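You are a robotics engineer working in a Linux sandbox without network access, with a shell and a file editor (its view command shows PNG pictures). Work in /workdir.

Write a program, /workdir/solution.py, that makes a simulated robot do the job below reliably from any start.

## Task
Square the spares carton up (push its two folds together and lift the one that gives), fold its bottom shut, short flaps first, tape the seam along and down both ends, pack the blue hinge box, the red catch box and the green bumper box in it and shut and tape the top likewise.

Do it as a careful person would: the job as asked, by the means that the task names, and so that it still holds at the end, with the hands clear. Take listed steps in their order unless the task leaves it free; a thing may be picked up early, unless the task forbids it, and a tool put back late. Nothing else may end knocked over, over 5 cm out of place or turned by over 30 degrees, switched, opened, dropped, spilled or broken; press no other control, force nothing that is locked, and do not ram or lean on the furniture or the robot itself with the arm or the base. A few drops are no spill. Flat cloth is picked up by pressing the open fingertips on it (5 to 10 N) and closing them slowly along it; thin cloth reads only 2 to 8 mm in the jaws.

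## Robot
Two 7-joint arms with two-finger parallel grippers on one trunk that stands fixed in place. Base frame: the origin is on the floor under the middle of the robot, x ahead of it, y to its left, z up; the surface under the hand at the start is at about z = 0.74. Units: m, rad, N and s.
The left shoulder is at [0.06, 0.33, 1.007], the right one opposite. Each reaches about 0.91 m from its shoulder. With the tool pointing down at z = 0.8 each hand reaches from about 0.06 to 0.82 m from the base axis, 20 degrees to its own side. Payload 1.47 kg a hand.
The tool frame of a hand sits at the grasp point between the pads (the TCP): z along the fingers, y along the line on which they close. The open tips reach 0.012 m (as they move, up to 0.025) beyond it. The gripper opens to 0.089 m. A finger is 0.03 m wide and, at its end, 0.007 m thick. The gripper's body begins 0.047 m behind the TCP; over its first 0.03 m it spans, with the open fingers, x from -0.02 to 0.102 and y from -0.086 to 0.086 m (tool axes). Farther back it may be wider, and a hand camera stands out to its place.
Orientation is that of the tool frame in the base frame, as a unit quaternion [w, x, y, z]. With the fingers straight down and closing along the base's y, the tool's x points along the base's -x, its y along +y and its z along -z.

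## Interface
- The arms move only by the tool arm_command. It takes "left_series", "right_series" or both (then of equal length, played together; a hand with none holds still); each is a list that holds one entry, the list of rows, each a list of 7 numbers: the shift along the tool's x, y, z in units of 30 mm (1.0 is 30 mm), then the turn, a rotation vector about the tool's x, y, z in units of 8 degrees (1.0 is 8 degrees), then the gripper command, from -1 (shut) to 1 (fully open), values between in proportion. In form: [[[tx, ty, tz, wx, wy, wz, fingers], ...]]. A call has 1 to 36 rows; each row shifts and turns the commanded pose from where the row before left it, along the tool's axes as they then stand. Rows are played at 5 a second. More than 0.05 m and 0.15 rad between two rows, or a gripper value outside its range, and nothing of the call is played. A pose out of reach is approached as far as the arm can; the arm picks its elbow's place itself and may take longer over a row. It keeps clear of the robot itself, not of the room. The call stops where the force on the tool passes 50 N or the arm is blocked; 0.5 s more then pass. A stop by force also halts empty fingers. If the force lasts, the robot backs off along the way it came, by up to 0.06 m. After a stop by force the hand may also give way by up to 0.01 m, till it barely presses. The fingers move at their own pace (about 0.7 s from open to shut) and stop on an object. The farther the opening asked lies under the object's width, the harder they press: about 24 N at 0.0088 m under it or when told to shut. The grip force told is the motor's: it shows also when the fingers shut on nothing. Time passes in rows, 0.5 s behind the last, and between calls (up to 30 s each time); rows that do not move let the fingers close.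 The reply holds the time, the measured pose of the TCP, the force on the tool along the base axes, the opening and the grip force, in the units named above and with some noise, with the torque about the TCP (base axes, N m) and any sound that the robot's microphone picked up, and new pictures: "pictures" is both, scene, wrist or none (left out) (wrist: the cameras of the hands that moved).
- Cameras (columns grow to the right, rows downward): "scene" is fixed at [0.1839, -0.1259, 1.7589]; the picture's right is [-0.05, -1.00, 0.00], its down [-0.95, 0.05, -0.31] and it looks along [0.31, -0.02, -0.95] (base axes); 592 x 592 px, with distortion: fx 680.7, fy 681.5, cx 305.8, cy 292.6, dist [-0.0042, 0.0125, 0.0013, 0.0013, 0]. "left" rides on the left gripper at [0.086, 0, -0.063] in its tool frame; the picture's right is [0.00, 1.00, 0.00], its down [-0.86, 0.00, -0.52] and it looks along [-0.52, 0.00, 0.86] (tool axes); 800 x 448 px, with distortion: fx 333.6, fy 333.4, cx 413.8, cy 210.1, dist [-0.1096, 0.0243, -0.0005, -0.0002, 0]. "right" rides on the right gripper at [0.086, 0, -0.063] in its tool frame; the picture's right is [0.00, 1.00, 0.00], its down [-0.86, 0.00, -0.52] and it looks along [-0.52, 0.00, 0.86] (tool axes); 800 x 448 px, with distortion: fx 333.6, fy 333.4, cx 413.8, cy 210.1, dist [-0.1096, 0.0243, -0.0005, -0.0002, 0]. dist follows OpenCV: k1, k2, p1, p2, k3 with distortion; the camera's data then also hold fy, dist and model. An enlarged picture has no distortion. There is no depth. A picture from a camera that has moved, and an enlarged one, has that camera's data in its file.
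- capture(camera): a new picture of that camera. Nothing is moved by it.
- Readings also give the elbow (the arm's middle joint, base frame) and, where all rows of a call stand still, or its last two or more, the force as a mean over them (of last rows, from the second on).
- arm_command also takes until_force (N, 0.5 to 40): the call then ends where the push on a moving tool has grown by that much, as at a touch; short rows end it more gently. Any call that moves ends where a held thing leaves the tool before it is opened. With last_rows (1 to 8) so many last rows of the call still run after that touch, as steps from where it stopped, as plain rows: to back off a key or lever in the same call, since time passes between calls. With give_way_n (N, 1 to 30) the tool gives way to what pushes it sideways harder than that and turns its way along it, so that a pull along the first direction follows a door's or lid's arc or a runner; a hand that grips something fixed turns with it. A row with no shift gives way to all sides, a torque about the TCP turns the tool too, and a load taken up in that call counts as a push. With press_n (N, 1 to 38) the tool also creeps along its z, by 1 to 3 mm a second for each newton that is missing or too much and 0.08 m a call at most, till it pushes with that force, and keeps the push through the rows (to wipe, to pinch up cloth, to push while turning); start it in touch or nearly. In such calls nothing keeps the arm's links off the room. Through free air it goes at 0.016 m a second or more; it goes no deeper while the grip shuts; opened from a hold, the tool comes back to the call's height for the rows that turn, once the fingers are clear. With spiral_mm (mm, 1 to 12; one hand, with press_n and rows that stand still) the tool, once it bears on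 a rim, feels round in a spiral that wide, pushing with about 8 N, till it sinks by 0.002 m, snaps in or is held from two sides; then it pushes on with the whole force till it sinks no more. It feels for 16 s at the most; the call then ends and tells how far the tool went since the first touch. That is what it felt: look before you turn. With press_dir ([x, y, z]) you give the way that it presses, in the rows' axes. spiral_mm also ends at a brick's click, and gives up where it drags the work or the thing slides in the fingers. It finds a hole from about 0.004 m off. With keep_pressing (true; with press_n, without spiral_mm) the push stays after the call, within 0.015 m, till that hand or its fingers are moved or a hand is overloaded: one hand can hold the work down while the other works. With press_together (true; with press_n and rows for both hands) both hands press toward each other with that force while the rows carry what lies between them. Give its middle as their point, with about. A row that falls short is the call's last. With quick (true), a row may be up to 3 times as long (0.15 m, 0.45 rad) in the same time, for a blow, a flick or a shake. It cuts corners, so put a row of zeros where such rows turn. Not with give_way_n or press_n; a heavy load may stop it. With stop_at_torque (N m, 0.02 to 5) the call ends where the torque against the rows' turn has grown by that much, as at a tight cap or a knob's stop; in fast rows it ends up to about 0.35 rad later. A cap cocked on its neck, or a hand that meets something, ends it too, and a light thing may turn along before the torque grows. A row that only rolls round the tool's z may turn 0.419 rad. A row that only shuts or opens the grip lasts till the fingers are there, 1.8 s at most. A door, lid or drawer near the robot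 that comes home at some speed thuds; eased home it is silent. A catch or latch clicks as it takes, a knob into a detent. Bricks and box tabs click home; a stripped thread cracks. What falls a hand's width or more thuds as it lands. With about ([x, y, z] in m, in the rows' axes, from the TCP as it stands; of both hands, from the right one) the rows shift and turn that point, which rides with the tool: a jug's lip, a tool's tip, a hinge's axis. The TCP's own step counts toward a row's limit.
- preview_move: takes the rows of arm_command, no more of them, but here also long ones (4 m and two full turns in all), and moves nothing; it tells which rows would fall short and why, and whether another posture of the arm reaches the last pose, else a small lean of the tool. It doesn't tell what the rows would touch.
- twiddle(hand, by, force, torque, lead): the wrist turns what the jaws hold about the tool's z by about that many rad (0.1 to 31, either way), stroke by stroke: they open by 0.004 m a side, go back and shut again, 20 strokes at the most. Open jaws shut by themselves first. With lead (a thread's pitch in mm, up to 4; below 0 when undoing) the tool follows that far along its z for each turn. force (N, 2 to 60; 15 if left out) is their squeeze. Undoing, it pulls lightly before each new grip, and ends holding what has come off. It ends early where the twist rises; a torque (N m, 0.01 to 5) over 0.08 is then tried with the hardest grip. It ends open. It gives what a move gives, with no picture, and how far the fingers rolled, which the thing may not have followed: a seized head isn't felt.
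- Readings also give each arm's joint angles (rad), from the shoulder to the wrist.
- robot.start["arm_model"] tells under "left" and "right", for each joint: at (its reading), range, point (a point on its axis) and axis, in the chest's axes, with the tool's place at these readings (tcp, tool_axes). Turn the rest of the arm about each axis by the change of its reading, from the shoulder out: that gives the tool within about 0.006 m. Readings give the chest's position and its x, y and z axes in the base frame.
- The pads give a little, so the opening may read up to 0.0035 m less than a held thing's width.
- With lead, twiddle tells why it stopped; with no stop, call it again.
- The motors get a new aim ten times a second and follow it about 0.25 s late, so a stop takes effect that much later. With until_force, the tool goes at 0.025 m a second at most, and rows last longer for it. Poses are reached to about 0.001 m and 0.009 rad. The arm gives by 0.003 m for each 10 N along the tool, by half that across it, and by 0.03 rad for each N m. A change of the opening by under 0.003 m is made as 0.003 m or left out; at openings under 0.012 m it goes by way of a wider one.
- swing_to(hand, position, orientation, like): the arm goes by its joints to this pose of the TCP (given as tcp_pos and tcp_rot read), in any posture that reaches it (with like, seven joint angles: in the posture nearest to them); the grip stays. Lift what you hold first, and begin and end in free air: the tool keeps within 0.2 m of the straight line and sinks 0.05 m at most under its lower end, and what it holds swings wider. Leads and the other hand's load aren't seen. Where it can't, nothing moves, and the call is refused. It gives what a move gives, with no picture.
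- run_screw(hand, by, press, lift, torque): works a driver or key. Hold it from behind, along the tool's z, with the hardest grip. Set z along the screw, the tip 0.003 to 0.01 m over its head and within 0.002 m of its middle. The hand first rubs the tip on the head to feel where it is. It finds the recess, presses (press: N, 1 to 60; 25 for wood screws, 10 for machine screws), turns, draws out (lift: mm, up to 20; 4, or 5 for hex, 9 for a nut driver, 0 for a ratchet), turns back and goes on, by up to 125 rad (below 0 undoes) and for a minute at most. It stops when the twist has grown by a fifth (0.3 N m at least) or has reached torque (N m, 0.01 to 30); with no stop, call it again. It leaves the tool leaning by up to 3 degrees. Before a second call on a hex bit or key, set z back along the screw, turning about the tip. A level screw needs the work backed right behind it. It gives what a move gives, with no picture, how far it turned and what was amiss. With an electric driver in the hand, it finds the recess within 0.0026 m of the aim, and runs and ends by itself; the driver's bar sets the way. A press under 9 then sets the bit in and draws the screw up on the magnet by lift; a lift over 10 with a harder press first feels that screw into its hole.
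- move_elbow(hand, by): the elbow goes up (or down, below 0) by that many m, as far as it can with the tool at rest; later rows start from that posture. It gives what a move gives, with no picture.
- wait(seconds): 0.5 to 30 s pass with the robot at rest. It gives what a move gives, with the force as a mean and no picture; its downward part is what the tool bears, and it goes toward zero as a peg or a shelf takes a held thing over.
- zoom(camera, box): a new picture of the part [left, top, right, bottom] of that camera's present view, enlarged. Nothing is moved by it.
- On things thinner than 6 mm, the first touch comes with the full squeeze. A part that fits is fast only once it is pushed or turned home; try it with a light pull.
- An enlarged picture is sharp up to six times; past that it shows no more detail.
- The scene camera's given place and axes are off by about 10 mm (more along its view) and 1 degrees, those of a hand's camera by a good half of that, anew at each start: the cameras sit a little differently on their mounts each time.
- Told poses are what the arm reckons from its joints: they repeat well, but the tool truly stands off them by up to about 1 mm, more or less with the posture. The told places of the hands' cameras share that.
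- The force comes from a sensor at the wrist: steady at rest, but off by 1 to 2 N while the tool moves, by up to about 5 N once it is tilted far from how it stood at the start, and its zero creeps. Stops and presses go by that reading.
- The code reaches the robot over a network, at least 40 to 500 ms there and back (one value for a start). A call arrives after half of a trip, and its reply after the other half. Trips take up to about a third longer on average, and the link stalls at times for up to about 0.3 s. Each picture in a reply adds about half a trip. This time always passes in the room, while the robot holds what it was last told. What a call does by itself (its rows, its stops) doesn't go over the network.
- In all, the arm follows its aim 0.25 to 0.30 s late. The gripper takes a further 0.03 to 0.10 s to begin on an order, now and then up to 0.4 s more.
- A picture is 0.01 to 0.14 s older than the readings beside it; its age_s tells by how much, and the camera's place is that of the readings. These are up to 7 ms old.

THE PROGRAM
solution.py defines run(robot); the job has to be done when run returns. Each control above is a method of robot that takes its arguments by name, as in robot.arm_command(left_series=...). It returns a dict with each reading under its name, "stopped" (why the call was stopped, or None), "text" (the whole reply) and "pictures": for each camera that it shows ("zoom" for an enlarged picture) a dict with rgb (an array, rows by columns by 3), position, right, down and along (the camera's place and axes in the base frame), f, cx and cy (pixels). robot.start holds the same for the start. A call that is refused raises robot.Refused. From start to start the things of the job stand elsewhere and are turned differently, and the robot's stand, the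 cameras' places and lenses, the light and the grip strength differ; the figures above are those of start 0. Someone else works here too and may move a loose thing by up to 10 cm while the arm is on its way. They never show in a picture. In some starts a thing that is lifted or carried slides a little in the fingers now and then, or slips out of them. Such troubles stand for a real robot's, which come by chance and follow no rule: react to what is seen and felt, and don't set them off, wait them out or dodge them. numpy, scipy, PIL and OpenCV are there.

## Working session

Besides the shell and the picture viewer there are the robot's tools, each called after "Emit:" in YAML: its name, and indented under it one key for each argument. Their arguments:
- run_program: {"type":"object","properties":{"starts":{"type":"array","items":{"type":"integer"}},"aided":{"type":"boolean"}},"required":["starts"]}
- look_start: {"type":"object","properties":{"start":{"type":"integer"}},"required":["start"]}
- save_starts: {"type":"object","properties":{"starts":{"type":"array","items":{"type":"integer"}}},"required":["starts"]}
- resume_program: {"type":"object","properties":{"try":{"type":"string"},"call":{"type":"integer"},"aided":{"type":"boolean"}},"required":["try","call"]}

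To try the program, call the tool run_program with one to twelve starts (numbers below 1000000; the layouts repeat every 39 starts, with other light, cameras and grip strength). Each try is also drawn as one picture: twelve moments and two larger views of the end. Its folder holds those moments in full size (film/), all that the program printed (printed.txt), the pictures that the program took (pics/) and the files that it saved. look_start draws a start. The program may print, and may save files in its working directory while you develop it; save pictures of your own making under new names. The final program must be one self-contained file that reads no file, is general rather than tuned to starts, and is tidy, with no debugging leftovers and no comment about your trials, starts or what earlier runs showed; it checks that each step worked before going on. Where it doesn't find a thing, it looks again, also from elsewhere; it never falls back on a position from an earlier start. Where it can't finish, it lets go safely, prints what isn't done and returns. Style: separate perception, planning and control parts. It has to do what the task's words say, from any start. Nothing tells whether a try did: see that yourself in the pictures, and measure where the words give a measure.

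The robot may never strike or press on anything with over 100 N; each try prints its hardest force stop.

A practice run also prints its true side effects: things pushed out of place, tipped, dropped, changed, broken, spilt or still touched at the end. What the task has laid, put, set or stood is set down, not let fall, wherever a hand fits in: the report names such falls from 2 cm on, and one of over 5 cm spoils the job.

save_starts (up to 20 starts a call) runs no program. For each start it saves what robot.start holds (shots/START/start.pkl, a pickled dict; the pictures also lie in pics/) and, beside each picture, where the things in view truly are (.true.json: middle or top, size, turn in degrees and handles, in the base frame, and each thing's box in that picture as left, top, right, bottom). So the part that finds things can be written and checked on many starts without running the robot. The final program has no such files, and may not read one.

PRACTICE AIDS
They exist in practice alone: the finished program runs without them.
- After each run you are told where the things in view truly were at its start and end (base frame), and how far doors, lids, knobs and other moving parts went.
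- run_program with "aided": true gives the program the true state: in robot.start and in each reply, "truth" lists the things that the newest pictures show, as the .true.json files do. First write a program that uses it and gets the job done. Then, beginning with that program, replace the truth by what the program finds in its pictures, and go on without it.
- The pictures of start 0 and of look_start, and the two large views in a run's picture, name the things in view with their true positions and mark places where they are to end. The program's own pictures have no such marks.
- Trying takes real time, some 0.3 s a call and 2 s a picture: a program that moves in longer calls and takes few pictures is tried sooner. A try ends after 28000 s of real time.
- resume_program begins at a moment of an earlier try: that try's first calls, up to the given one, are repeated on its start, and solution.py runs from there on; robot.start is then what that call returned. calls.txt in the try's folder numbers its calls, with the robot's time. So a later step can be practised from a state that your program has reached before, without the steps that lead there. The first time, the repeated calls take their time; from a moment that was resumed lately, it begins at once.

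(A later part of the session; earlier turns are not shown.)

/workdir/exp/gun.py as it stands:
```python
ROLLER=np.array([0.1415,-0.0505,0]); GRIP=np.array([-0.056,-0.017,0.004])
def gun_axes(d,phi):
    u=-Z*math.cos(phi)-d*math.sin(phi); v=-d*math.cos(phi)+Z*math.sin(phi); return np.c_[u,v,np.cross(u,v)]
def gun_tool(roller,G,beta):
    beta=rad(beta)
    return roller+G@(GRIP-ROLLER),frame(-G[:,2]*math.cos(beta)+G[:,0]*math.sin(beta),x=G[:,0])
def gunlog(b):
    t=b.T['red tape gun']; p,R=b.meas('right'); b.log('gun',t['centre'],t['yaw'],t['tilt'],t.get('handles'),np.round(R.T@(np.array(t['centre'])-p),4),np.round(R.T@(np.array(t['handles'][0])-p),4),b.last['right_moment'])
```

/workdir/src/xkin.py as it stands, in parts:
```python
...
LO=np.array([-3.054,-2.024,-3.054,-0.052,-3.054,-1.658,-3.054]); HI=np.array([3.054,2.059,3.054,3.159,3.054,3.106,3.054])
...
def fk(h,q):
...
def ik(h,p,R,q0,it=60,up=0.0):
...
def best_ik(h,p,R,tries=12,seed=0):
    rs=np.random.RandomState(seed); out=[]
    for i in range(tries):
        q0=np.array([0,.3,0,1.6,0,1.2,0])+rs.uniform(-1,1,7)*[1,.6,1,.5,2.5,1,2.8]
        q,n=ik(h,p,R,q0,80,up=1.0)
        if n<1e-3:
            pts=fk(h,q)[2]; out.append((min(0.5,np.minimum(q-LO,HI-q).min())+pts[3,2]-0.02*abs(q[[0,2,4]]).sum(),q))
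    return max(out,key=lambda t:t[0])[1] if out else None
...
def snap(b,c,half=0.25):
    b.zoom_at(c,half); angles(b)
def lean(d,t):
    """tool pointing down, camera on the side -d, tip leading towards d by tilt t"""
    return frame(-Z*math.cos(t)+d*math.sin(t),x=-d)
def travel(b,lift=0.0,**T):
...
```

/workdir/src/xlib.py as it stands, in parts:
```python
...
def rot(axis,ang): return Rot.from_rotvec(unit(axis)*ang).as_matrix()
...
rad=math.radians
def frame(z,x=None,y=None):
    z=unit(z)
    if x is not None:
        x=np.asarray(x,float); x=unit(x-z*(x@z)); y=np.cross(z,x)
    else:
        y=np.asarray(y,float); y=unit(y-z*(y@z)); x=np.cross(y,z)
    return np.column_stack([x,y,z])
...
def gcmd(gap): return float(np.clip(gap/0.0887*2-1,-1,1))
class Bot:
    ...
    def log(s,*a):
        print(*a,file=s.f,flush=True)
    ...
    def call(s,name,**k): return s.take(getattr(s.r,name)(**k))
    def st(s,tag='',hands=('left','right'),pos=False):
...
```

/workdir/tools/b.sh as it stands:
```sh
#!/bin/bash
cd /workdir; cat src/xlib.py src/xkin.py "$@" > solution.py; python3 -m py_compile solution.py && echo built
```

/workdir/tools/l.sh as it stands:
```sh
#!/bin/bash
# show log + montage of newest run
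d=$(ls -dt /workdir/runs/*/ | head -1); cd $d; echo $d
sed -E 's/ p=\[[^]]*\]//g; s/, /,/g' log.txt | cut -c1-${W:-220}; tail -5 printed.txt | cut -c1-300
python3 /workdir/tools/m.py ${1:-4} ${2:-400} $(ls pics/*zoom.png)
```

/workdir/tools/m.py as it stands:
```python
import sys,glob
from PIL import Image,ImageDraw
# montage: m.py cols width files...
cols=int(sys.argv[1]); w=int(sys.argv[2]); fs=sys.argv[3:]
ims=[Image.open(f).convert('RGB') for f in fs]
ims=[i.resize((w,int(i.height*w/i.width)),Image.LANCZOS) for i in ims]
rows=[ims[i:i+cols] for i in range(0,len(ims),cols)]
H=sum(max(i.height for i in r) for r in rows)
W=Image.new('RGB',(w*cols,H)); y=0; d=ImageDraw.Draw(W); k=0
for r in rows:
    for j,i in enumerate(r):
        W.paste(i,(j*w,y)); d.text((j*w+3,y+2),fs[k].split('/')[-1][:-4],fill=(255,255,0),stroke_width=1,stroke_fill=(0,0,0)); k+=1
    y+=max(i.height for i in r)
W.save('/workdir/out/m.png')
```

View /workdir/out/m.png

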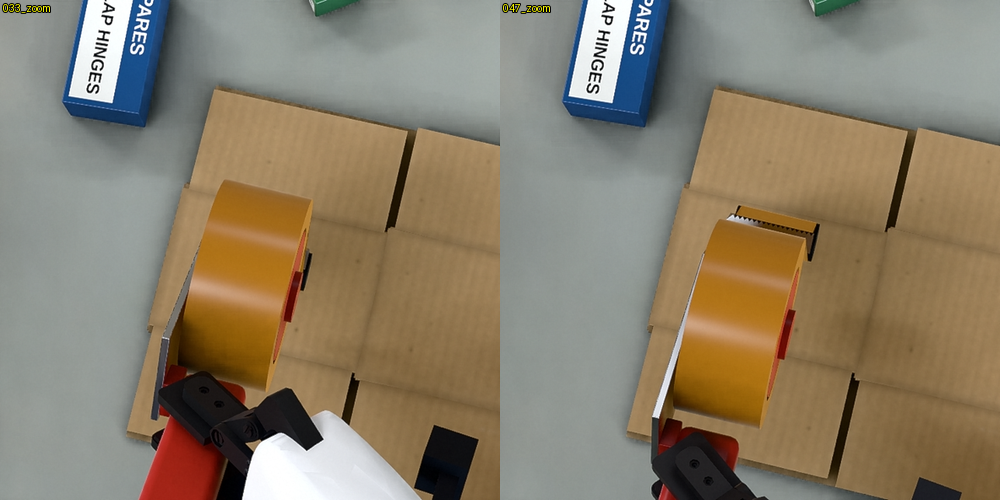

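```bash
cd /workdir
tail -3 runs/011_start1/calls.txt; tail -12 runs/011_start1/log.txt | cut -c1-250; python3 tools/m.py 4 380 runs/011_start1/pics/0{68,74,80,84}_zoom.png
python3 - <<'E'
import json,glob
for s in range(39):
    T={}
    for f in glob.glob(f'/workdir/shots/{s}/pics/*.true.json'):
        for t in json.load(open(f))['things']: T[t['name']]=t
    c=T.get('spares carton'); o=f"{s:2d} "
    o+=f"C{c['centre'][0]:.2f},{c['centre'][1]:.2f},{c['foot_top_z'][0]} y{c['yaw']:.0f} a{T.get('spares carton left wall',{}).get('now')}" if c else 'none'
    for n in ('blue hinge box','red catch box','green bumper box','red tape gun','leaflet'):
        t=[v for k,v in T.items() if n in k and 'goal' not in k]
        o+=f" {n[0]}{t[0]['centre'][0]:.2f},{t[0]['centre'][1]:.2f}" +(f"/{t[0]['yaw']:.0f}" if 'gun' in n or 'leaf' in n else '') if t else ' -'
    print(o)
E
```

```text
63 95.5 s arm_command
64 99.8 s arm_command
65 99.9 s zoom
[7]  |l e-1,2,16 F -14.9,-6.0,29.8 |r e11,-0,7 F 16.7,0.2,11.8 g52.8
        C[0.591, -0.106, 0.761] y-78.0 t11 lew=48 riw=48 baw=132 lebf=0 letf=0 ribf=-0 ritf=-0 babf=0 batf=0 frbf=0 frtf=0
   !! stopped in row 16 (left hand): the held thing left the tool
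[10] 120 |l e-0,2,15 F -1.8,0.5,-0.6 |r F 1.8,-1.4,-0.3
        C[0.59, -0.109, 0.762] y-78.0 t10 riw=129 lew=129 ribf=-0 ritf=-0 lebf=0 letf=0 baw=51 frbf=0 frtf=0 babf=0 batf=0
[12]  |l e-0,2,15 F -0.6,0.4,0.1 |r F -0.0,-0.5,-0.2
        C[0.591, -0.109, 0.759] y-78.0 t10 riw=70 lew=70 ribf=-0 letf=0 lebf=0 ritf=-0 baw=110 frtf=0 frbf=0 babf=0 batf=0
[14] 140 |l e-5,5,15 F -8.3,1.4,1.1 |r e17,4,19 F 20.6,-7.9,31.0 g57.2
        C[0.593, -0.103, 0.761] y-78.0 t11 riw=135 lew=135 ribf=-0 ritf=-0 lebf=0 letf=0 baw=45 frbf=0 frtf=0 babf=0 batf=0
   !! stopped in row 7 (right hand): the held thing left the tool
[17]  |l e-0,2,15 F -1.0,0.4,0.1 |r F 0.1,-0.5,-0.2
        C[0.592, -0.109, 0.759] y-78.0 t10 lew=81 riw=81 lebf=0 letf=0 ribf=-0 ritf=-0 frbf=0 frtf=0 baw=99 babf=0 batf=0
 0 none b0.48,0.01 r0.58,0.17 g0.65,-0.05 - -
 1 C0.59,-0.11,0.74 y-78 a2.0 b0.64,0.24 r0.76,0.27 g0.69,0.06 - -
 2 C0.55,-0.23,0.74 y-137 a2.0 b0.64,0.03 r0.71,0.14 g0.51,0.07 - -
 3 C0.59,0.01,0.74 y-78 a2.0 b0.47,0.18 r0.74,0.27 g0.80,0.10 - -
 4 C0.63,-0.22,0.74 y-123 a2.0 b0.53,0.10 r0.61,-0.03 g0.82,0.02 - -
 5 C0.59,-0.09,0.74 y-104 a2.0 b0.66,0.10 r0.77,0.17 g0.65,0.21 - -
 6 C0.53,-0.17,0.74 y-98 a2.0 b0.59,0.01 r0.45,0.08 g0.74,0.12 - -
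 7 C0.63,-0.06,0.74 y-97 a2.0 b0.51,0.12 r0.80,0.01 g0.70,0.16 r0.60,-0.51/21 -
 8 C0.64,-0.17,0.74 y-94 a2.0 b0.46,0.01 r0.71,0.21 g0.65,0.02 r0.61,-0.50/25 l0.95,-0.24/-90
 9 C0.49,-0.14,0.74 y-103 a2.0 b0.66,-0.01 r0.55,0.23 g0.72,-0.15 r0.52,-0.53/12 -
10 C0.61,-0.17,0.74 y-102 a2.0 b0.64,0.02 r0.72,0.21 g0.75,0.11 r0.61,-0.58/31 l0.92,-0.12/-91
11 C0.59,-0.07,0.74 y-88 a2.0 b0.65,0.10 r0.80,0.14 g0.72,0.22 r0.58,-0.48/26 l0.93,-0.26/-92
12 C0.64,-0.05,0.74 y-82 a2.0 b0.47,0.20 r0.68,0.20 g0.56,0.11 - -
13 C0.67,-0.15,0.74 y-113 a2.0 b0.67,0.04 r0.61,0.17 g0.79,0.05 - -
14 none b0.53,0.20 r0.61,0.05 g0.78,-0.01 - -
15 C0.60,-0.13,0.74 y-89 a2.0 b0.48,0.12 r0.69,0.21 g0.74,0.08 - -
16 C0.59,-0.17,0.74 y-142 a2.0 b0.60,0.08 r0.68,0.33 g0.77,0.17 r0.70,-0.50/19 l0.90,-0.13/-78
17 none b0.62,0.10 r0.77,0.07 g0.83,-0.12 - -
18 C0.54,-0.11,0.74 y-101 a2.0 b0.55,0.15 r0.41,0.05 g0.68,0.09 r0.56,-0.45/22 -
19 C0.55,-0.12,0.74 y-34 a2.0 b0.55,0.15 r0.80,-0.01 g0.61,0.31 - -
20 C0.68,-0.17,0.74 y-133 a2.0 b0.73,0.09 r0.61,0.21 g0.89,0.27 - -
21 C0.59,-0.15,0.74 y-69 a2.0 b0.42,0.08 r0.55,0.15 g0.74,0.08 - -
22 C0.48,-0.12,0.74 y-121 a2.0 b0.61,0.08 r0.45,0.21 g0.75,0.15 - l0.85,-0.23/-95
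23 C0.67,-0.22,0.74 y-127 a2.0 b0.50,-0.03 r0.84,0.10 g0.66,-0.02 - -
24 C0.52,-0.11,0.74 y-103 a2.0 b0.71,0.09 r0.61,0.21 g0.57,0.09 r0.63,-0.46/35 -
25 C0.55,0.02,0.74 y-97 a2.0 b0.59,0.20 r0.73,0.32 g0.83,0.20 r0.58,-0.49/10 -
26 C0.54,-0.10,0.74 y-101 a2.0 b0.58,0.09 r0.74,0.23 g0.79,0.04 r0.61,-0.55/35 -
27 C0.62,-0.06,0.74 y-98 a2.0 b0.56,0.10 r0.86,0.17 g0.70,0.10 r0.61,-0.41/13 -
28 C0.52,-0.08,0.74 y-91 a2.0 b0.57,0.11 r0.76,0.25 g0.75,0.14 r0.57,-0.51/15 l0.86,-0.23/-87
29 none b0.91,0.24 r0.84,0.02 g0.86,-0.10 - -
30 C0.60,-0.13,0.74 y-89 a2.0 b0.47,0.21 r0.44,0.04 g0.71,0.06 r0.57,-0.56/9 l0.86,-0.26/-94
31 none b0.82,0.03 r0.69,0.08 g0.82,0.18 - -
32 C0.52,-0.17,0.74 y-66 a2.0 b0.60,0.04 r0.74,0.13 g0.46,0.14 r0.57,-0.56/22 -
33 C0.53,-0.09,0.74 y-78 a2.0 b0.71,0.01 r0.56,0.15 g0.70,0.19 - -
34 C0.67,-0.11,0.74 y165 a2.0 b0.64,0.27 r0.72,0.12 g0.57,0.10 - -
35 none b0.57,0.09 r0.66,0.27 g0.66,0.15 - -
36 C0.48,-0.03,0.74 y-140 a2.0 b0.67,0.14 r0.59,0.27 g0.70,0.02 - -
37 C0.58,-0.15,0.74 y-127 a2.0 b0.65,0.11 r0.49,0.07 g0.82,0.14 r0.60,-0.43/-7 l0.91,-0.17/-90
38 none b0.53,0.05 r0.76,0.19 g0.68,0.07 r0.60,-0.50/28 -
```

View /workdir/out/m.png

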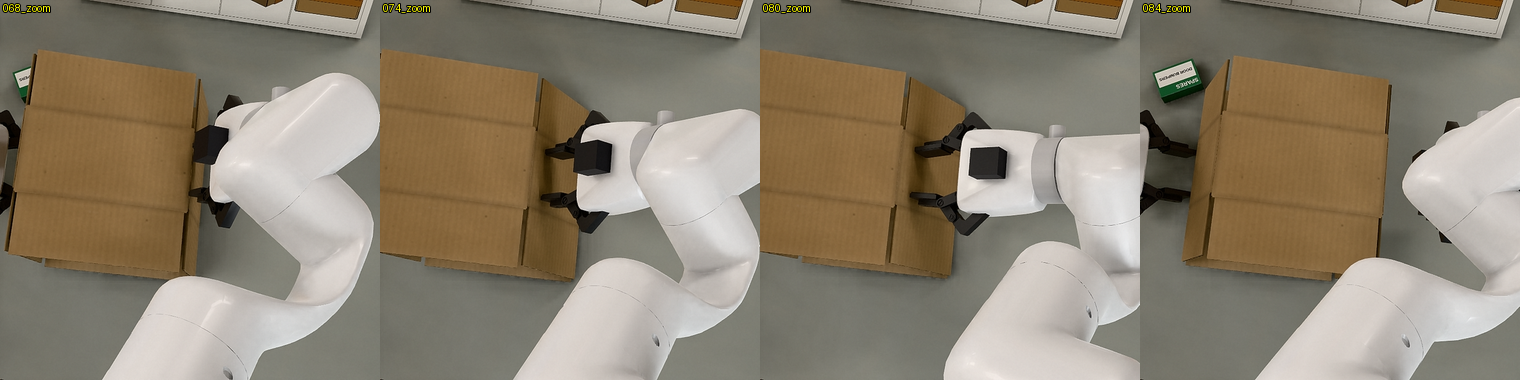

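```bash
cd /workdir; cat > tools/t2.py <<'E'
exec(open('/workdir/src/xlib.py').read()+open('/workdir/src/xkin.py').read()+open('/workdir/exp/gun.py').read())
np.set_printoptions(precision=2,suppress=True,linewidth=200)
def follow(h,poses):
    q=best_ik(h,*poses[len(poses)//2],tries=6)
    if q is None: return None
    out=[]
    for seq in (poses[len(poses)//2::-1],poses[len(poses)//2:]):
        s=q
        for p,R in seq:
            s,n=ik(h,p,R,s,30,up=.3)
            if n>1e-3: return None
            out.append(s)
    return np.array(out)
def man(h,q):
    t,S,pts,ax=fk(h,q); J=np.vstack([np.cross(ax,t-pts).T,0.3*ax.T]); return np.linalg.svd(J,compute_uv=False)[-1]
for yaw in (-90,-110,-135,-180):
  for x in (0.42,0.48,0.54):
    o=f'{yaw} {x} '
    for y in (-0.2,-0.1,0.0,0.1):
        d=rot(Z,rad(yaw))@X; m=9; mm=9
        for zt in (0.915,0.855):
            c=np.array([x,y,zt])
            P=[gun_tool(c+d*s+Z*dz,gun_axes(d,rad(phi)),38) for s,dz,phi in ((-.14,-.05,0),(-.115,0,0),(-.05,.012,15),(0,.012,30),(.06,.012,45),(.115,0,60),(.115,-.05,75),(.14,-.06,40))]
            Q=follow('right',P)
            if Q is None: m=-1; break
            m=min(m,np.minimum(Q-LO,HI-Q).min()); mm=min(mm,min(man('right',q) for q in Q))
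        o+=f' | y{y}: '+('--------- ' if m<0 else f'{m:.2f} {mm:.3f}')
    print(o)
E
python3 tools/t2.py
```

```text
-90 0.42  | y-0.2: 0.48 0.026 | y-0.1: ---------  | y0.0: ---------  | y0.1: --------- 
-90 0.48  | y-0.2: ---------  | y-0.1: ---------  | y0.0: ---------  | y0.1: --------- 
-90 0.54  | y-0.2: ---------  | y-0.1: ---------  | y0.0: ---------  | y0.1: --------- 
-110 0.42  | y-0.2: 0.76 0.037 | y-0.1: ---------  | y0.0: ---------  | y0.1: --------- 
-110 0.48  | y-0.2: ---------  | y-0.1: ---------  | y0.0: ---------  | y0.1: --------- 
-110 0.54  | y-0.2: ---------  | y-0.1: ---------  | y0.0: ---------  | y0.1: --------- 
-135 0.42  | y-0.2: 0.73 0.069 | y-0.1: 0.48 0.051 | y0.0: ---------  | y0.1: --------- 
-135 0.48  | y-0.2: ---------  | y-0.1: ---------  | y0.0: ---------  | y0.1: --------- 
-135 0.54  | y-0.2: ---------  | y-0.1: ---------  | y0.0: ---------  | y0.1: --------- 
-180 0.42  | y-0.2: ---------  | y-0.1: ---------  | y0.0: ---------  | y0.1: --------- 
-180 0.48  | y-0.2: ---------  | y-0.1: ---------  | y0.0: ---------  | y0.1: 0.17 0.027
-180 0.54  | y-0.2: ---------  | y-0.1: ---------  | y0.0: ---------  | y0.1: --------- 
```

```bash
cd /workdir; sed -i 's/^for yaw in .*/for yaw in (-160,160,135,110,90,60):/; s/for x in (0.42,0.48,0.54)/for x in (0.42,0.5,0.58,0.66)/; s/for y in (-0.2,-0.1,0.0,0.1)/for y in (-0.25,-0.15,-0.05,0.05)/' tools/t2.py; python3 tools/t2.py
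```

```text
-160 0.42  | y-0.25: 0.37 0.089 | y-0.15: 0.03 0.072 | y-0.05: ---------  | y0.05: --------- 
-160 0.5  | y-0.25: 0.40 0.034 | y-0.15: 0.07 0.040 | y-0.05: ---------  | y0.05: --------- 
-160 0.58  | y-0.25: ---------  | y-0.15: ---------  | y-0.05: ---------  | y0.05: --------- 
-160 0.66  | y-0.25: ---------  | y-0.15: ---------  | y-0.05: ---------  | y0.05: --------- 
160 0.42  | y-0.25: ---------  | y-0.15: ---------  | y-0.05: 0.31 0.033 | y0.05: --------- 
160 0.5  | y-0.25: ---------  | y-0.15: ---------  | y-0.05: 0.03 0.001 | y0.05: --------- 
160 0.58  | y-0.25: ---------  | y-0.15: 0.19 0.023 | y-0.05: 0.22 0.025 | y0.05: 0.32 0.031
160 0.66  | y-0.25: ---------  | y-0.15: ---------  | y-0.05: ---------  | y0.05: --------- 
135 0.42  | y-0.25: 0.26 0.057 | y-0.15: 0.22 0.048 | y-0.05: 0.21 0.056 | y0.05: 0.35 0.038
135 0.5  | y-0.25: 0.30 0.049 | y-0.15: ---------  | y-0.05: 0.12 0.039 | y0.05: 0.30 0.027
135 0.58  | y-0.25: 0.29 0.008 | y-0.15: ---------  | y-0.05: ---------  | y0.05: --------- 
135 0.66  | y-0.25: 0.35 0.033 | y-0.15: ---------  | y-0.05: ---------  | y0.05: --------- 
110 0.42  | y-0.25: 0.21 0.029 | y-0.15: 0.33 0.054 | y-0.05: 0.36 0.028 | y0.05: --------- 
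110 0.5  | y-0.25: 0.15 0.061 | y-0.15: 0.35 0.048 | y-0.05: 0.39 0.024 | y0.05: --------- 
110 0.58  | y-0.25: 0.15 0.048 | y-0.15: 0.34 0.034 | y-0.05: 0.38 0.030 | y0.05: --------- 
110 0.66  | y-0.25: 0.09 0.044 | y-0.15: ---------  | y-0.05: 0.34 0.042 | y0.05: --------- 
90 0.42  | y-0.25: 0.22 0.064 | y-0.15: 0.16 0.058 | y-0.05: ---------  | y0.05: --------- 
90 0.5  | y-0.25: 0.38 0.041 | y-0.15: 0.44 0.013 | y-0.05: ---------  | y0.05: --------- 
90 0.58  | y-0.25: 0.38 0.036 | y-0.15: 0.54 0.007 | y-0.05: ---------  | y0.05: --------- 
90 0.66  | y-0.25: 0.38 0.029 | y-0.15: ---------  | y-0.05: ---------  | y0.05: --------- 
60 0.42  | y-0.25: ---------  | y-0.15: ---------  | y-0.05: ---------  | y0.05: --------- 
60 0.5  | y-0.25: ---------  | y-0.15: ---------  | y-0.05: ---------  | y0.05: --------- 
60 0.58  | y-0.25: ---------  | y-0.15: ---------  | y-0.05: ---------  | y0.05: --------- 
60 0.66  | y-0.25: ---------  | y-0.15: ---------  | y-0.05: ---------  | y0.05: --------- 
```

```bash
cd /workdir; cat > exp/cart.py <<'E'
def tipd(gap):
    s=np.clip((gap/2+0.0268-0.035)/0.055,-1,1); return 0.012+0.055*math.sqrt(1-s*s)-0.042
def truth_carton(b):
    """centre of the tube, axes (ex, ey, en) from the listed pivots"""
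    T={t['name'].replace('spares carton','').strip():t for t in b.last['truth']}
    o={}
    for k in ('front','back','left','right'):
        for e in ('top','bottom'):
            t=T.get(f'{k} {e} flap')
            if t: o[k[0]+e[0]]=np.array(t['pivot'])
    return o
def plog(b):
    b.log('      ',{k:np.round(v,3).tolist() for k,v in truth_carton(b).items()})
def clamp(c,ex,theta,side,half,beta=35,gap=0.06):
    """hand pressing the end wall at c+side*ex*half"""
    ey=np.cross(Z,ex); n=Z*math.cos(theta)+ey*math.sin(theta); be=rad(beta)
    R=frame(-side*ex*math.cos(be)-n*math.sin(be),x=-n)
    return (c+side*ex*half-R@np.array([-0.015,0,tipd(gap)]),R,gcmd(gap))
E
cat > exp/e5.py <<'E'
def go(b):
    b.B=np.eye(3)
    p,R=b.cmd['left']; q,S=b.cmd['right']; ex=rot(Z,rad(-78))@X
    b.go(left=[(p-ex*.06,None),(p-ex*.06+Z*.1,None)],right=(q+Z*.1,None),v=.1,hold=2)
    snap(b,[.59,-.1,.8]); plog(b)
    P=truth_carton(b); t=b.T['spares carton']; ex=rot(Z,rad(t['yaw']))@X; a=rad(b.T['spares carton left wall']['now'])
    c=np.array(t['centre'])+ex*.07*math.cos(a)+Z*.0717; b.log(c)
    both=lambda c,ex,th,half:dict(left=clamp(c,ex,rad(th),-1,half),right=clamp(c,ex,rad(th),1,half))
    travel(b,**both(c+Z*.05,ex,-45,.135))
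    b.go(**both(c,ex,-45,.125)); b.go(**both(c,ex,-45,.097),v=.03,hold=2); b.st('clamped')
    snap(b,c)
    c1=np.array([.44,-.18,.74+.16]); y0=t['yaw']; y1=-110
    L=[both(c+Z*.085,ex,-45,.097)]
    for i in range(1,13):
        s=i/12; L.append(both((c+Z*.085)*(1-s)+c1*s,rot(Z,rad(y0+(y1-y0)*s))@X,-45+90*s,.097))
    b.go(left=[l['left'] for l in L],right=[l['right'] for l in L],v=.1,hold=2); b.st('turned'); snap(b,c1); plog(b)
    ex=rot(Z,rad(y1))@X; c1[2]=.74+.122
    b.go(**both(c1,ex,45,.097),v=.05,hold=2); b.st('down')
    b.go(**both(c1,ex,45,.13),v=.05,hold=2); b.st('free'); snap(b,c1); plog(b)
E
tools/b.sh exp/gun.py exp/cart.py exp/e5.py
```

```text
built
```

Emit:
resume_program:
  try: "011_start1"
  call: 65
  aided: true

```text
start 1: the program ran to its end; ended at 121 s after 13 calls; force stops 0; side effects: none; picture: runs/017_start1/film.png
truly, at the start (base frame, m): spares carton middle [0.59, -0.112, 0.742], turned -78.0 degrees; blue hinge box middle [0.642, 0.242, 0.758], turned -125.0 degrees; spares carton inside top [0.546, -0.121, 0.813], turned -78.0 degrees; red catch box middle [0.759, 0.272, 0.759], turned 149.0 degrees; green bumper box middle [0.694, 0.061, 0.754], turned 129.0 degrees; spares carton back bottom flap middle [0.534, -0.267, 0.751], turned to 0.0 degrees (shut 90.0, open 0.0); spares carton front bottom flap middle [0.505, -0.13, 0.742], turned to 0.0 degrees (shut 90.0, open 0.0); spares carton left bottom flap middle [0.503, -0.099, 0.748], turned to 0.0 degrees (shut 90.0, open 0.0); spares carton back wall middle [0.618, -0.249, 0.751], turned to 178.0 degrees (shut 90.0, open 0.0); spares carton left wall middle [0.584, -0.083, 0.748], turned to 2.0 degrees (shut 90.0, open 0.0); spares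 carton left top flap middle [0.664, -0.066, 0.748], turned to 0.0 degrees (shut 90.0, open 0.0); spares carton back top flap middle [0.703, -0.231, 0.751], turned to 0.0 degrees (shut 90.0, open 0.0); spares carton front top flap middle [0.674, -0.094, 0.742], turned to 0.0 degrees (shut 90.0, open 0.0)
truly, at the end (base frame, m): spares carton middle [0.372, -0.155, 0.861], turned -111.0 degrees; blue hinge box middle [0.642, 0.242, 0.758], turned -125.0 degrees; spares carton inside top [0.439, -0.181, 0.906], turned -111.0 degrees; red catch box middle [0.759, 0.272, 0.759], turned 149.0 degrees; green bumper box middle [0.694, 0.061, 0.754], turned 129.0 degrees; spares carton left wall middle [0.477, -0.084, 0.861], turned to 91.2 degrees (shut 90.0, open 0.0); spares carton right wall middle [0.403, -0.274, 0.861], turned to 91.2 degrees (shut 90.0, open 0.0); spares carton left bottom flap middle [0.477, -0.084, 0.944], turned to 0.0 degrees (shut 90.0, open 0.0); spares carton left top flap middle [0.477, -0.084, 0.779], turned to 0.0 degrees (shut 90.0, open 0.0); spares carton right top flap middle [0.403, -0.274, 0.779], turned to -0.0 degrees (shut 90.0, open 0.0); spares carton right bottom flap middle [0.403, -0.274, 0.944], turned to -0.0 degrees (shut 90.0, open 0.0); spares carton back wall middle [0.508, -0.204, 0.861], turned to 88.8 degrees (shut 90.0, open 0.0); spares carton front bottom flap middle [0.373, -0.155, 0.948], turned to 0.2 degrees (shut 90.0, open 0.0); spares carton front top flap middle [0.373, -0.155, 0.775], turned to 0.2 degrees (shut 90.0, open 0.0); spares carton back bottom flap middle [0.508, -0.204, 0.948], turned to 0.0 degrees (shut 90.0, open 0.0); spares carton back top flap middle [0.507, -0.204, 0.775], turned to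 0.3 degrees (shut 90.0, open 0.0)
truly, parts that move: spares carton back bottom flap turns from 90 (shut) to 0 (open) degrees: 0 at the start, 0 to 0 on the way, 0 at the end; spares carton front bottom flap turns from 90 (shut) to 0 (open) degrees: 0 at the start, 0 to 0.2 on the way, 0.2 at the end; spares carton left bottom flap turns from 90 (shut) to 0 (open) degrees: 0 at the start, 0 to 0 on the way, 0 at the end; spares carton back wall turns from 90 (shut) to 0 (open) degrees: 178 at the start, 45 to 178 on the way, 88.8 at the end; spares carton left wall turns from 90 (shut) to 0 (open) degrees: 2 at the start, 2 to 135 on the way, 91.2 at the end; spares carton left top flap turns from 90 (shut) to 0 (open) degrees: 0 at the start, 0 to 0 on the way, 0 at the end; spares carton back top flap turns from 90 (shut) to 0 (open) degrees: 0 at the start, 0 to 0.6 on the way, 0.3 at the end; spares carton front top flap turns from 90 (shut) to 0 (open) degrees: 0 at the start, 0 to 0.3 on the way, 0.2 at the end
```

```bash
cd /workdir; W=300 tools/l.sh 4 380
```

```text
/workdir/runs/017_start1/
        C[0.587,-0.103,0.742] y-78.0 t0 lew=79 letf=0 lebf=0 riw=79 ribf=-0 ritf=-0 baw=101 babf=0 batf=0 frtf=0 frbf=0
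       {'ft': [0.636,-0.092,0.742],'fb': [0.537,-0.114,0.742],'bt': [0.642,-0.118,0.883],'bb': [0.543,-0.139,0.883],'lt': [0.613,-0.006,0.813],'lb': [0.522,-0.026,0.813],'rt': [0.657,-0.205,0.812],'rb': [0.566,-0.225,0.812]}
[ 0.58972711 -0.11583006  0.8137    ]
[6] clamped |l e-0,6,-1 F -2.3,9.2,2.4 |r e2,-8,2 F 1.8,-7.4,1.0
        C[0.591,-0.115,0.742] y-78.0 t0 lew=89 riw=89 letf=0 ribf=-0 ritf=-0 lebf=0 baw=91 frtf=0 babf=0 frbf=0 batf=0
[8] turned |l e6,6,-2 F 4.3,10.6,-1.3 |r e0,-5,-0 F -4.9,-10.2,-0.9
        C[0.376,-0.154,0.899] y-112.0 t90 lew=92 riw=92 ribf=-0 letf=0 lebf=0 ritf=-0 baw=88 frbf=0 batf=0 babf=0 frtf=0
       {'ft': [0.375,-0.154,0.848],'fb': [0.376,-0.154,0.949],'bt': [0.51,-0.203,0.847],'bb': [0.511,-0.203,0.948],'lt': [0.48,-0.084,0.851],'lb': [0.481,-0.084,0.945],'rt': [0.405,-0.274,0.852],'rb': [0.406,-0.273,0.945]}
[10] down |l e5,6,-1 F 3.5,11.3,1.1 |r e-0,-5,0 F -5.5,-11.0,0.8
   !! stopped in row 3 (right hand): the held thing left the tool
[12] free |l F 0.4,1.1,-0.7 |r F -1.3,-0.8,-0.8
        C[0.372,-0.155,0.861] y-111.0 t90 lew=91 riw=91 lebf=0 letf=0 ritf=-0 ribf=-0 baw=89 frbf=0 frtf=0 babf=0 batf=0
       {'ft': [0.372,-0.155,0.811],'fb': [0.372,-0.155,0.912],'bt': [0.508,-0.204,0.811],'bb': [0.508,-0.204,0.912],'lt': [0.477,-0.084,0.815],'lb': [0.477,-0.084,0.908],'rt': [0.403,-0.274,0.815],'rb': [0.403,-0.274,0.908]}
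```

```bash
cd /workdir
cat >> exp/cart.py <<'E'
def on_flap(hinge,out,ang,r,R,gap=0.0,t=0.00175):
    """fingertips on a flap's outer face; ang 0 = standing up, 90 = shut"""
    a=rad(ang); along=Z*math.cos(a)-out*math.sin(a); n=out*math.cos(a)+Z*math.sin(a)
    s=0.015*abs(n@R[:,0])+(0.007+gap/2)*abs(n@R[:,1])
    return (hinge+along*r+n*(t+s)-R[:,2]*tipd(gap),R,gcmd(gap))
def two(b,L,**k): return b.go(left=[l[0] for l in L],right=[l[1] for l in L],**k)
E
cat > exp/e6.py <<'E'
def go(b):
    b.B=np.eye(3)
    c=np.array([.44,-.179,.908]); ex=rot(Z,rad(-110.7))@X; en=np.cross(Z,ex)
    S=lambda a,r=.052,g=0.0,t=20:[on_flap(c+s*ex*.10175,s*ex,a,r,lean(-s*ex,rad(t)),g) for s in (-1,1)]
    def off(P,d): return [(p+v,R,g) for (p,R,g),v in zip(P,d)]
    P=off(S(0),(-ex*.03,ex*.03)); travel(b,left=P[0],right=P[1])
    two(b,[S(a) for a in range(0,91,15)],v=.06,hold=2); b.st(90); snap(b,c)
    two(b,[S(a) for a in range(100,136,7)],v=.06,hold=2); b.st(135); snap(b,c)
    two(b,[S(a) for a in range(120,59,-15)],v=.06,hold=2); b.st(); snap(b,c)
    P=off(S(60),(Z*.09,Z*.09)); two(b,[P]); snap(b,c); plog(b)
    c=c+Z*.0035
    G=lambda a,r=.05,t=35:[on_flap(c+s*en*.07175+s*ex*.02*math.sin(rad(a))**2,s*en,a,r,lean(-s*ex,rad(t))) for s in (-1,1)]
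    P=G(0); two(b,[off(P,(-en*.025+Z*.05,en*.025+Z*.05)),off(P,(-en*.025,en*.025))],hold=2); snap(b,c)
    two(b,[G(a) for a in range(0,61,15)],v=.06,hold=2); b.st(60); snap(b,c)
    two(b,[G(a,.045) for a in (70,80,90)],v=.06,hold=2); b.st(90); snap(b,c)
    two(b,[G(a,.045) for a in (100,)],v=.06,hold=2); b.st(100); snap(b,c)
    two(b,[G(a) for a in range(90,0,-15)],v=.06,hold=2); b.st(); snap(b,c); plog(b)
E
tools/b.sh exp/gun.py exp/cart.py exp/e6.py; tail -1 runs/017_start1/calls.txt
```

```text
built
78 120.9 s zoom
```

Emit:
resume_program:
  try: "017_start1"
  call: 78
  aided: true

```text
start 1: the program ran to its end; ended at 144 s after 20 calls; force stops 4, the hardest at 67 N; side effects: spares carton back bottom is still touched; spares carton front bottom is still touched; picture: runs/018_start1/film.png
truly, at the start (base frame, m): spares carton middle [0.59, -0.112, 0.742], turned -78.0 degrees; blue hinge box middle [0.642, 0.242, 0.758], turned -125.0 degrees; spares carton inside top [0.546, -0.121, 0.813], turned -78.0 degrees; red catch box middle [0.759, 0.272, 0.759], turned 149.0 degrees; green bumper box middle [0.694, 0.061, 0.754], turned 129.0 degrees; spares carton back bottom flap middle [0.534, -0.267, 0.751], turned to 0.0 degrees (shut 90.0, open 0.0); spares carton front bottom flap middle [0.505, -0.13, 0.742], turned to 0.0 degrees (shut 90.0, open 0.0); spares carton left bottom flap middle [0.503, -0.099, 0.748], turned to 0.0 degrees (shut 90.0, open 0.0); spares carton back wall middle [0.618, -0.249, 0.751], turned to 178.0 degrees (shut 90.0, open 0.0); spares carton left wall middle [0.584, -0.083, 0.748], turned to 2.0 degrees (shut 90.0, open 0.0); spares carton left top flap middle [0.664, -0.066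, 0.748], turned to 0.0 degrees (shut 90.0, open 0.0); spares carton back top flap middle [0.703, -0.231, 0.751], turned to 0.0 degrees (shut 90.0, open 0.0); spares carton front top flap middle [0.674, -0.094, 0.742], turned to 0.0 degrees (shut 90.0, open 0.0)
truly, at the end (base frame, m): spares carton middle [0.381, -0.16, 0.861], turned -123.0 degrees; blue hinge box middle [0.642, 0.242, 0.758], turned -125.0 degrees; spares carton inside top [0.441, -0.199, 0.906], turned -123.0 degrees; red catch box middle [0.759, 0.272, 0.759], turned 149.0 degrees; green bumper box middle [0.694, 0.061, 0.754], turned 129.0 degrees; spares carton front bottom flap middle [0.384, -0.162, 0.948], turned to 7.0 degrees (shut 90.0, open 0.0); spares carton back bottom flap middle [0.497, -0.236, 0.948], turned to 8.2 degrees (shut 90.0, open 0.0); spares carton right bottom flap middle [0.404, -0.256, 0.92], turned to 71.7 degrees (shut 90.0, open 0.0); spares carton left bottom flap middle [0.478, -0.141, 0.922], turned to 68.2 degrees (shut 90.0, open 0.0); spares carton back wall middle [0.501, -0.238, 0.862], turned to 90.3 degrees (shut 90.0, open 0.0); spares carton right wall middle [0.385, -0.284, 0.862], turned to 89.7 degrees (shut 90.0, open 0.0); spares carton left wall middle [0.496, -0.114, 0.862], turned to 89.7 degrees (shut 90.0, open 0.0); spares carton front top flap middle [0.381, -0.16, 0.775], turned to 0.7 degrees (shut 90.0, open 0.0); spares carton back top flap middle [0.501, -0.239, 0.775], turned to -0.3 degrees (shut 90.0, open 0.0); spares carton left top flap middle [0.496, -0.114, 0.779], turned to 0.0 degrees (shut 90.0, open 0.0); red tape gun middle [0.744, -0.538, 0.769], turned -11.0 degrees
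truly, parts that move: spares carton back bottom flap turns from 90 (shut) to 0 (open) degrees: 0 at the start, 0 to 8.2 on the way, 8.2 at the end; spares carton front bottom flap turns from 90 (shut) to 0 (open) degrees: 0 at the start, 0 to 8 on the way, 7 at the end; spares carton left bottom flap turns from 90 (shut) to 0 (open) degrees: 0 at the start, 0 to 128.2 on the way, 68.2 at the end; spares carton back wall turns from 90 (shut) to 0 (open) degrees: 178 at the start, 88.5 to 178 on the way, 90.3 at the end; spares carton left wall turns from 90 (shut) to 0 (open) degrees: 2 at the start, 2 to 91.5 on the way, 89.7 at the end; spares carton left top flap turns from 90 (shut) to 0 (open) degrees: 0 at the start, 0 to 0 on the way, 0 at the end; spares carton back top flap turns from 90 (shut) to 0 (open) degrees: 0 at the start, -0.3 to 0.6 on the way, -0.3 at the end; spares carton front top flap turns from 90 (shut) to 0 (open) degrees: 0 at the start, -1.2 to 1 on the way, 0.7 at the end
```

```bash
cd /workdir; W=300 tools/l.sh 5 300
```

```text
/workdir/runs/018_start1/
[3] 90 |l e1,1,3 F 1.2,2.5,3.5 g0.0 |r e1,-0,3 F -0.9,-2.4,4.6 g0.0
        C[0.375,-0.15,0.861] y-111.0 t90 ribf=86 lebf=86 riw=90 frbf=0 babf=0 lew=90 baw=90 ritf=-0 letf=0 frtf=0 batf=0
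[5] 135 |l e-0,-2,2 F 0.3,-0.6,2.8 g0.0 |r e1,1,3 F 0.9,0.7,3.3 g0.0
        C[0.375,-0.149,0.861] y-111.0 t90 ribf=135 lebf=128 riw=90 lew=90 frbf=0 babf=0 baw=90 ritf=-0 letf=0 frtf=1 batf=0
[7]  |l F 0.5,0.3,-0.5 g0.0 |r F -0.6,0.0,-0.5 g0.0
        C[0.374,-0.149,0.861] y-111.0 t90 lebf=68 ribf=72 frbf=0 babf=0 riw=90 lew=90 baw=90 ritf=-0 letf=0 frtf=1 batf=0
        C[0.374,-0.149,0.861] y-111.0 t90 lebf=68 ribf=72 frbf=0 babf=0 riw=90 lew=90 baw=90 ritf=-0 letf=0 frtf=1 batf=0
       {'ft': [0.374,-0.149,0.811],'fb': [0.374,-0.149,0.912],'bt': [0.508,-0.202,0.811],'bb': [0.508,-0.202,0.912],'lt': [0.478,-0.081,0.815],'lb': [0.478,-0.081,0.908],'rt': [0.404,-0.27,0.815],'rb': [0.404,-0.27,0.908]}
        C[0.374,-0.149,0.861] y-111.0 t90 frbf=0 babf=0 baw=90 ribf=72 lebf=68 riw=90 lew=90 batf=0 frtf=1 ritf=-0 letf=0
   !! stops so far: 1,the hardest at 59 N stopped in row 9 (left hand): the force on the tool passed its limit at 59 N (the readings are from after the stop)
[13] 60 |l F -3.2,1.7,-0.4 g0.0 |r F 1.8,-1.7,-0.2 g0.0
        C[0.38,-0.156,0.861] y-118.0 t87 frbf=8 babf=7 ribf=72 lebf=68 baw=90 riw=90 lew=90 frtf=-1 batf=0 ritf=-0 letf=0
   !! stops so far: 2,the hardest at 67 N stopped in row 4 (left hand): the force on the tool passed its limit at 67 N (the readings are from after the stop)
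[15] 90 |l F -1.9,2.1,-1.2 g0.0 |r F 2.2,-2.0,-1.0 g0.0
        C[0.379,-0.156,0.862] y-121.0 t89 frbf=7 babf=8 ribf=72 lebf=68 baw=90 riw=90 lew=90 frtf=-0 batf=0 ritf=-0 letf=0
   !! stops so far: 3,the hardest at 67 N stopped in row 4 (left hand): the force on the tool passed its limit at 67 N (the readings are from after the stop)
[17] 100 |l F -1.4,1.9,-1.4 g0.0 |r F 2.4,-2.3,-0.1 g0.0
        C[0.38,-0.158,0.861] y-122.0 t90 frbf=7 babf=8 ribf=72 lebf=68 baw=90 riw=90 lew=90 frtf=1 batf=0 letf=0 ritf=-0
   !! stops so far: 4,the hardest at 67 N stopped in row 5 (left hand): the force on the tool passed its limit at 66 N (the readings are from after the stop)
[19]  |l F -2.0,1.8,-1.4 g0.0 |r F 1.7,-2.0,-0.8 g0.0
        C[0.381,-0.16,0.862] y-123.0 t90 frbf=7 babf=8 ribf=72 lebf=68 baw=90 riw=90 lew=90 frtf=1 batf=-0 letf=0 ritf=-0
       {'ft': [0.381,-0.16,0.811],'fb': [0.381,-0.16,0.912],'bt': [0.501,-0.238,0.811],'bb': [0.501,-0.238,0.912],'lt': [0.496,-0.114,0.815],'lb': [0.496,-0.114,0.908],'rt': [0.385,-0.284,0.815],'rb': [0.385,-0.284,0.908]}
```

View /workdir/out/m.png

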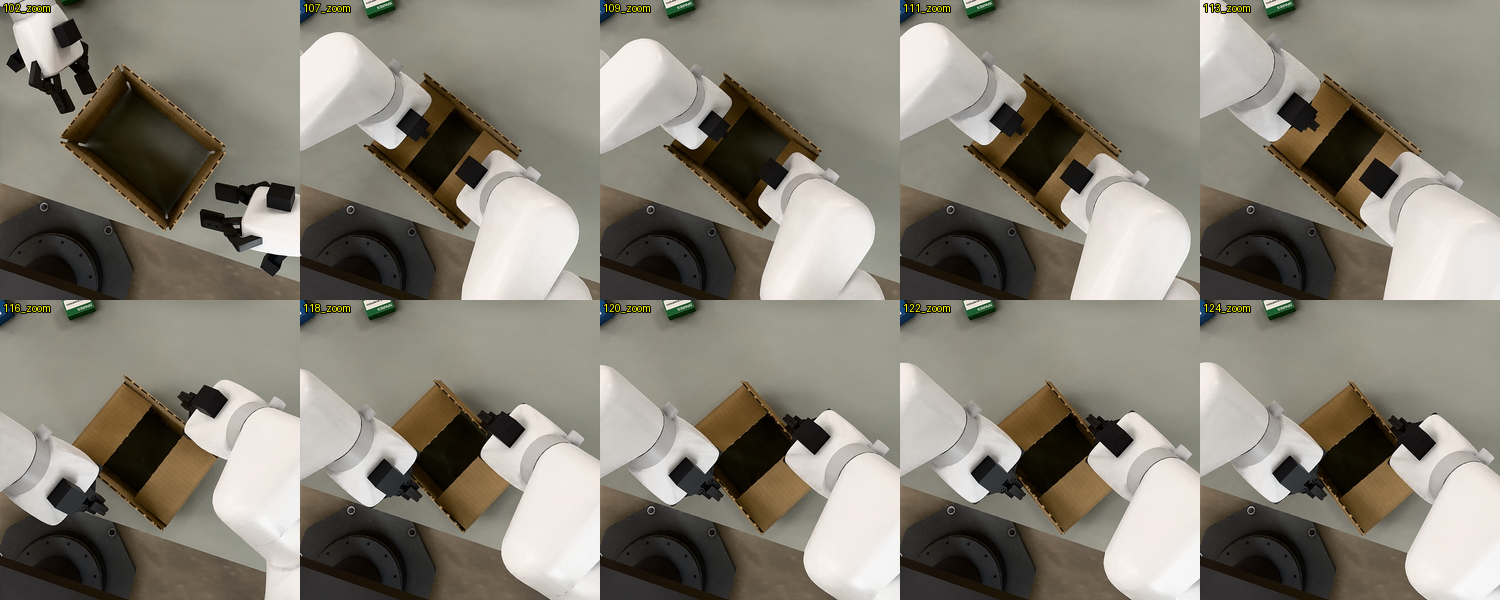

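```bash
cd /workdir
cat > exp/e6.py <<'E'
def go(b):
    b.B=np.eye(3)
    c=np.array([.441,-.1755,.908]); ex=rot(Z,rad(-111.2))@X; en=np.cross(Z,ex)
    S=lambda a,r=.052,g=0.0,t=20:[on_flap(c+s*ex*.10175,s*ex,a,r,lean(-s*ex,rad(t)),g) for s in (-1,1)]
    def rel():
        two(b,[S(a) for a in range(120,44,-15)],v=.1,hold=2); snap(b,c)
    for k in range(2):
        two(b,[S(a) for a in range(75,136,10)],v=.1,hold=2); b.st(135); snap(b,c); rel()
    two(b,[S(a) for a in range(75,136,10)],v=.1,hold=2); b.call('wait',seconds=30);  b.st(135); snap(b,c); rel()
    two(b,[S(a) for a in range(75,126,10)]+[S(a,.055,0,t) for a,t in ((135,15),(142,10),(150,5))],v=.06,hold=2); b.st(150); snap(b,c); two(b,[S(135,.055,0,15)]); rel()
    b.call('wait',seconds=30); snap(b,c)
E
tools/b.sh exp/gun.py exp/cart.py exp/e6.py
```

```text
built
```

Emit:
resume_program:
  try: "018_start1"
  call: 85
  aided: true

```text
start 1: the program ran to its end; ended at 218 s after 21 calls; force stops 0; side effects: none; picture: runs/019_start1/film.png
truly, at the start (base frame, m): spares carton middle [0.59, -0.112, 0.742], turned -78.0 degrees; blue hinge box middle [0.642, 0.242, 0.758], turned -125.0 degrees; spares carton inside top [0.546, -0.121, 0.813], turned -78.0 degrees; red catch box middle [0.759, 0.272, 0.759], turned 149.0 degrees; green bumper box middle [0.694, 0.061, 0.754], turned 129.0 degrees; spares carton back bottom flap middle [0.534, -0.267, 0.751], turned to 0.0 degrees (shut 90.0, open 0.0); spares carton front bottom flap middle [0.505, -0.13, 0.742], turned to 0.0 degrees (shut 90.0, open 0.0); spares carton left bottom flap middle [0.503, -0.099, 0.748], turned to 0.0 degrees (shut 90.0, open 0.0); spares carton back wall middle [0.618, -0.249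, 0.751], turned to 178.0 degrees (shut 90.0, open 0.0); spares carton left wall middle [0.584, -0.083, 0.748], turned to 2.0 degrees (shut 90.0, open 0.0); spares carton left top flap middle [0.664, -0.066, 0.748], turned to 0.0 degrees (shut 90.0, open 0.0); spares carton back top flap middle [0.703, -0.231, 0.751], turned to 0.0 degrees (shut 90.0, open 0.0); spares carton front top flap middle [0.674, -0.094, 0.742], turned to 0.0 degrees (shut 90.0, open 0.0)
truly, at the end (base frame, m): spares carton middle [0.374, -0.148, 0.861], turned -111.0 degrees; blue hinge box middle [0.642, 0.242, 0.758], turned -125.0 degrees; spares carton inside top [0.441, -0.174, 0.906], turned -111.0 degrees; red catch box middle [0.759, 0.272, 0.759], turned 149.0 degrees; green bumper box middle [0.694, 0.061, 0.754], turned 129.0 degrees; spares carton right bottom flap middle [0.417, -0.237, 0.911], turned to 84.9 degrees (shut 90.0, open 0.0); spares carton left bottom flap middle [0.463, -0.113, 0.912], turned to 84.6 degrees (shut 90.0, open 0.0); spares carton back bottom flap middle [0.507, -0.202, 0.948], turned to 0.0 degrees (shut 90.0, open 0.0); spares carton front bottom flap middle [0.374, -0.148, 0.948], turned to 0.2 degrees (shut 90.0, open 0.0); spares carton right wall middle [0.404, -0.27, 0.861], turned to 88.6 degrees (shut 90.0, open 0.0); spares carton left wall middle [0.477, -0.08, 0.861], turned to 88.6 degrees (shut 90.0, open 0.0); spares carton back wall middle [0.507, -0.202, 0.861], turned to 91.4 degrees (shut 90.0, open 0.0); spares carton right top flap middle [0.404, -0.27, 0.779], turned to -0.0 degrees (shut 90.0, open 0.0); spares carton left top flap middle [0.477, -0.08, 0.779], turned to 0.0 degrees (shut 90.0, open 0.0); spares carton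 back top flap middle [0.506, -0.202, 0.775], turned to 0.6 degrees (shut 90.0, open 0.0); spares carton front top flap middle [0.374, -0.148, 0.775], turned to 1.0 degrees (shut 90.0, open 0.0)
truly, parts that move: spares carton back bottom flap turns from 90 (shut) to 0 (open) degrees: 0 at the start, 0 to 0 on the way, 0 at the end; spares carton front bottom flap turns from 90 (shut) to 0 (open) degrees: 0 at the start, 0 to 0.2 on the way, 0.2 at the end; spares carton left bottom flap turns from 90 (shut) to 0 (open) degrees: 0 at the start, 0 to 148.2 on the way, 84.6 at the end; spares carton back wall turns from 90 (shut) to 0 (open) degrees: 178 at the start, 88.8 to 178 on the way, 91.4 at the end; spares carton left wall turns from 90 (shut) to 0 (open) degrees: 2 at the start, 2 to 91.2 on the way, 88.6 at the end; spares carton left top flap turns from 90 (shut) to 0 (open) degrees: 0 at the start, 0 to 0 on the way, 0 at the end; spares carton back top flap turns from 90 (shut) to 0 (open) degrees: 0 at the start, 0 to 0.6 on the way, 0.6 at the end; spares carton front top flap turns from 90 (shut) to 0 (open) degrees: 0 at the start, 0 to 1.3 on the way, 1 at the end
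```

```bash
cd /workdir; W=300 tools/l.sh 5 300 | sed -E 's/ (riw|lew|baw|ritf|letf|frtf|batf)=[-0-9]+//g'
```

```text
/workdir/runs/019_start1/
[2] 135 |l e-0,-1,2 F 0.6,-1.5,2.2 g0.0 |r F -0.2,1.0,2.6 g0.0
        C[0.374,-0.149,0.861] y-111.0 t90 ribf=135 lebf=132 frbf=0 babf=0
        C[0.374,-0.149,0.861] y-111.0 t90 lebf=72 ribf=75 babf=0 frbf=0
[6] 135 |l e-0,-1,2 F 0.2,-0.3,3.3 g0.0 |r F 0.7,0.3,2.6 g0.0
        C[0.374,-0.149,0.861] y-111.0 t90 ribf=134 lebf=132 frbf=0 babf=0
        C[0.373,-0.149,0.861] y-111.0 t90 lebf=75 ribf=77 babf=0 frbf=0
[11] 135 |l F -0.2,-1.3,2.1 g0.0 |r F 0.1,1.2,1.3 g0.0
        C[0.373,-0.148,0.861] y-111.0 t90 ribf=134 lebf=133 frbf=0 babf=0
        C[0.373,-0.148,0.861] y-111.0 t90 ribf=80 lebf=80 babf=0 frbf=0
[15] 150 |l F -1.1,-2.2,0.4 g0.0 |r F 0.8,2.1,0.6 g0.0
        C[0.374,-0.148,0.861] y-111.0 t90 ribf=149 lebf=148 frbf=0 babf=0
        C[0.374,-0.148,0.861] y-111.0 t90 ribf=85 lebf=85 babf=0 frbf=0
        C[0.374,-0.148,0.861] y-111.0 t90 ribf=85 lebf=85 babf=0 frbf=0
```

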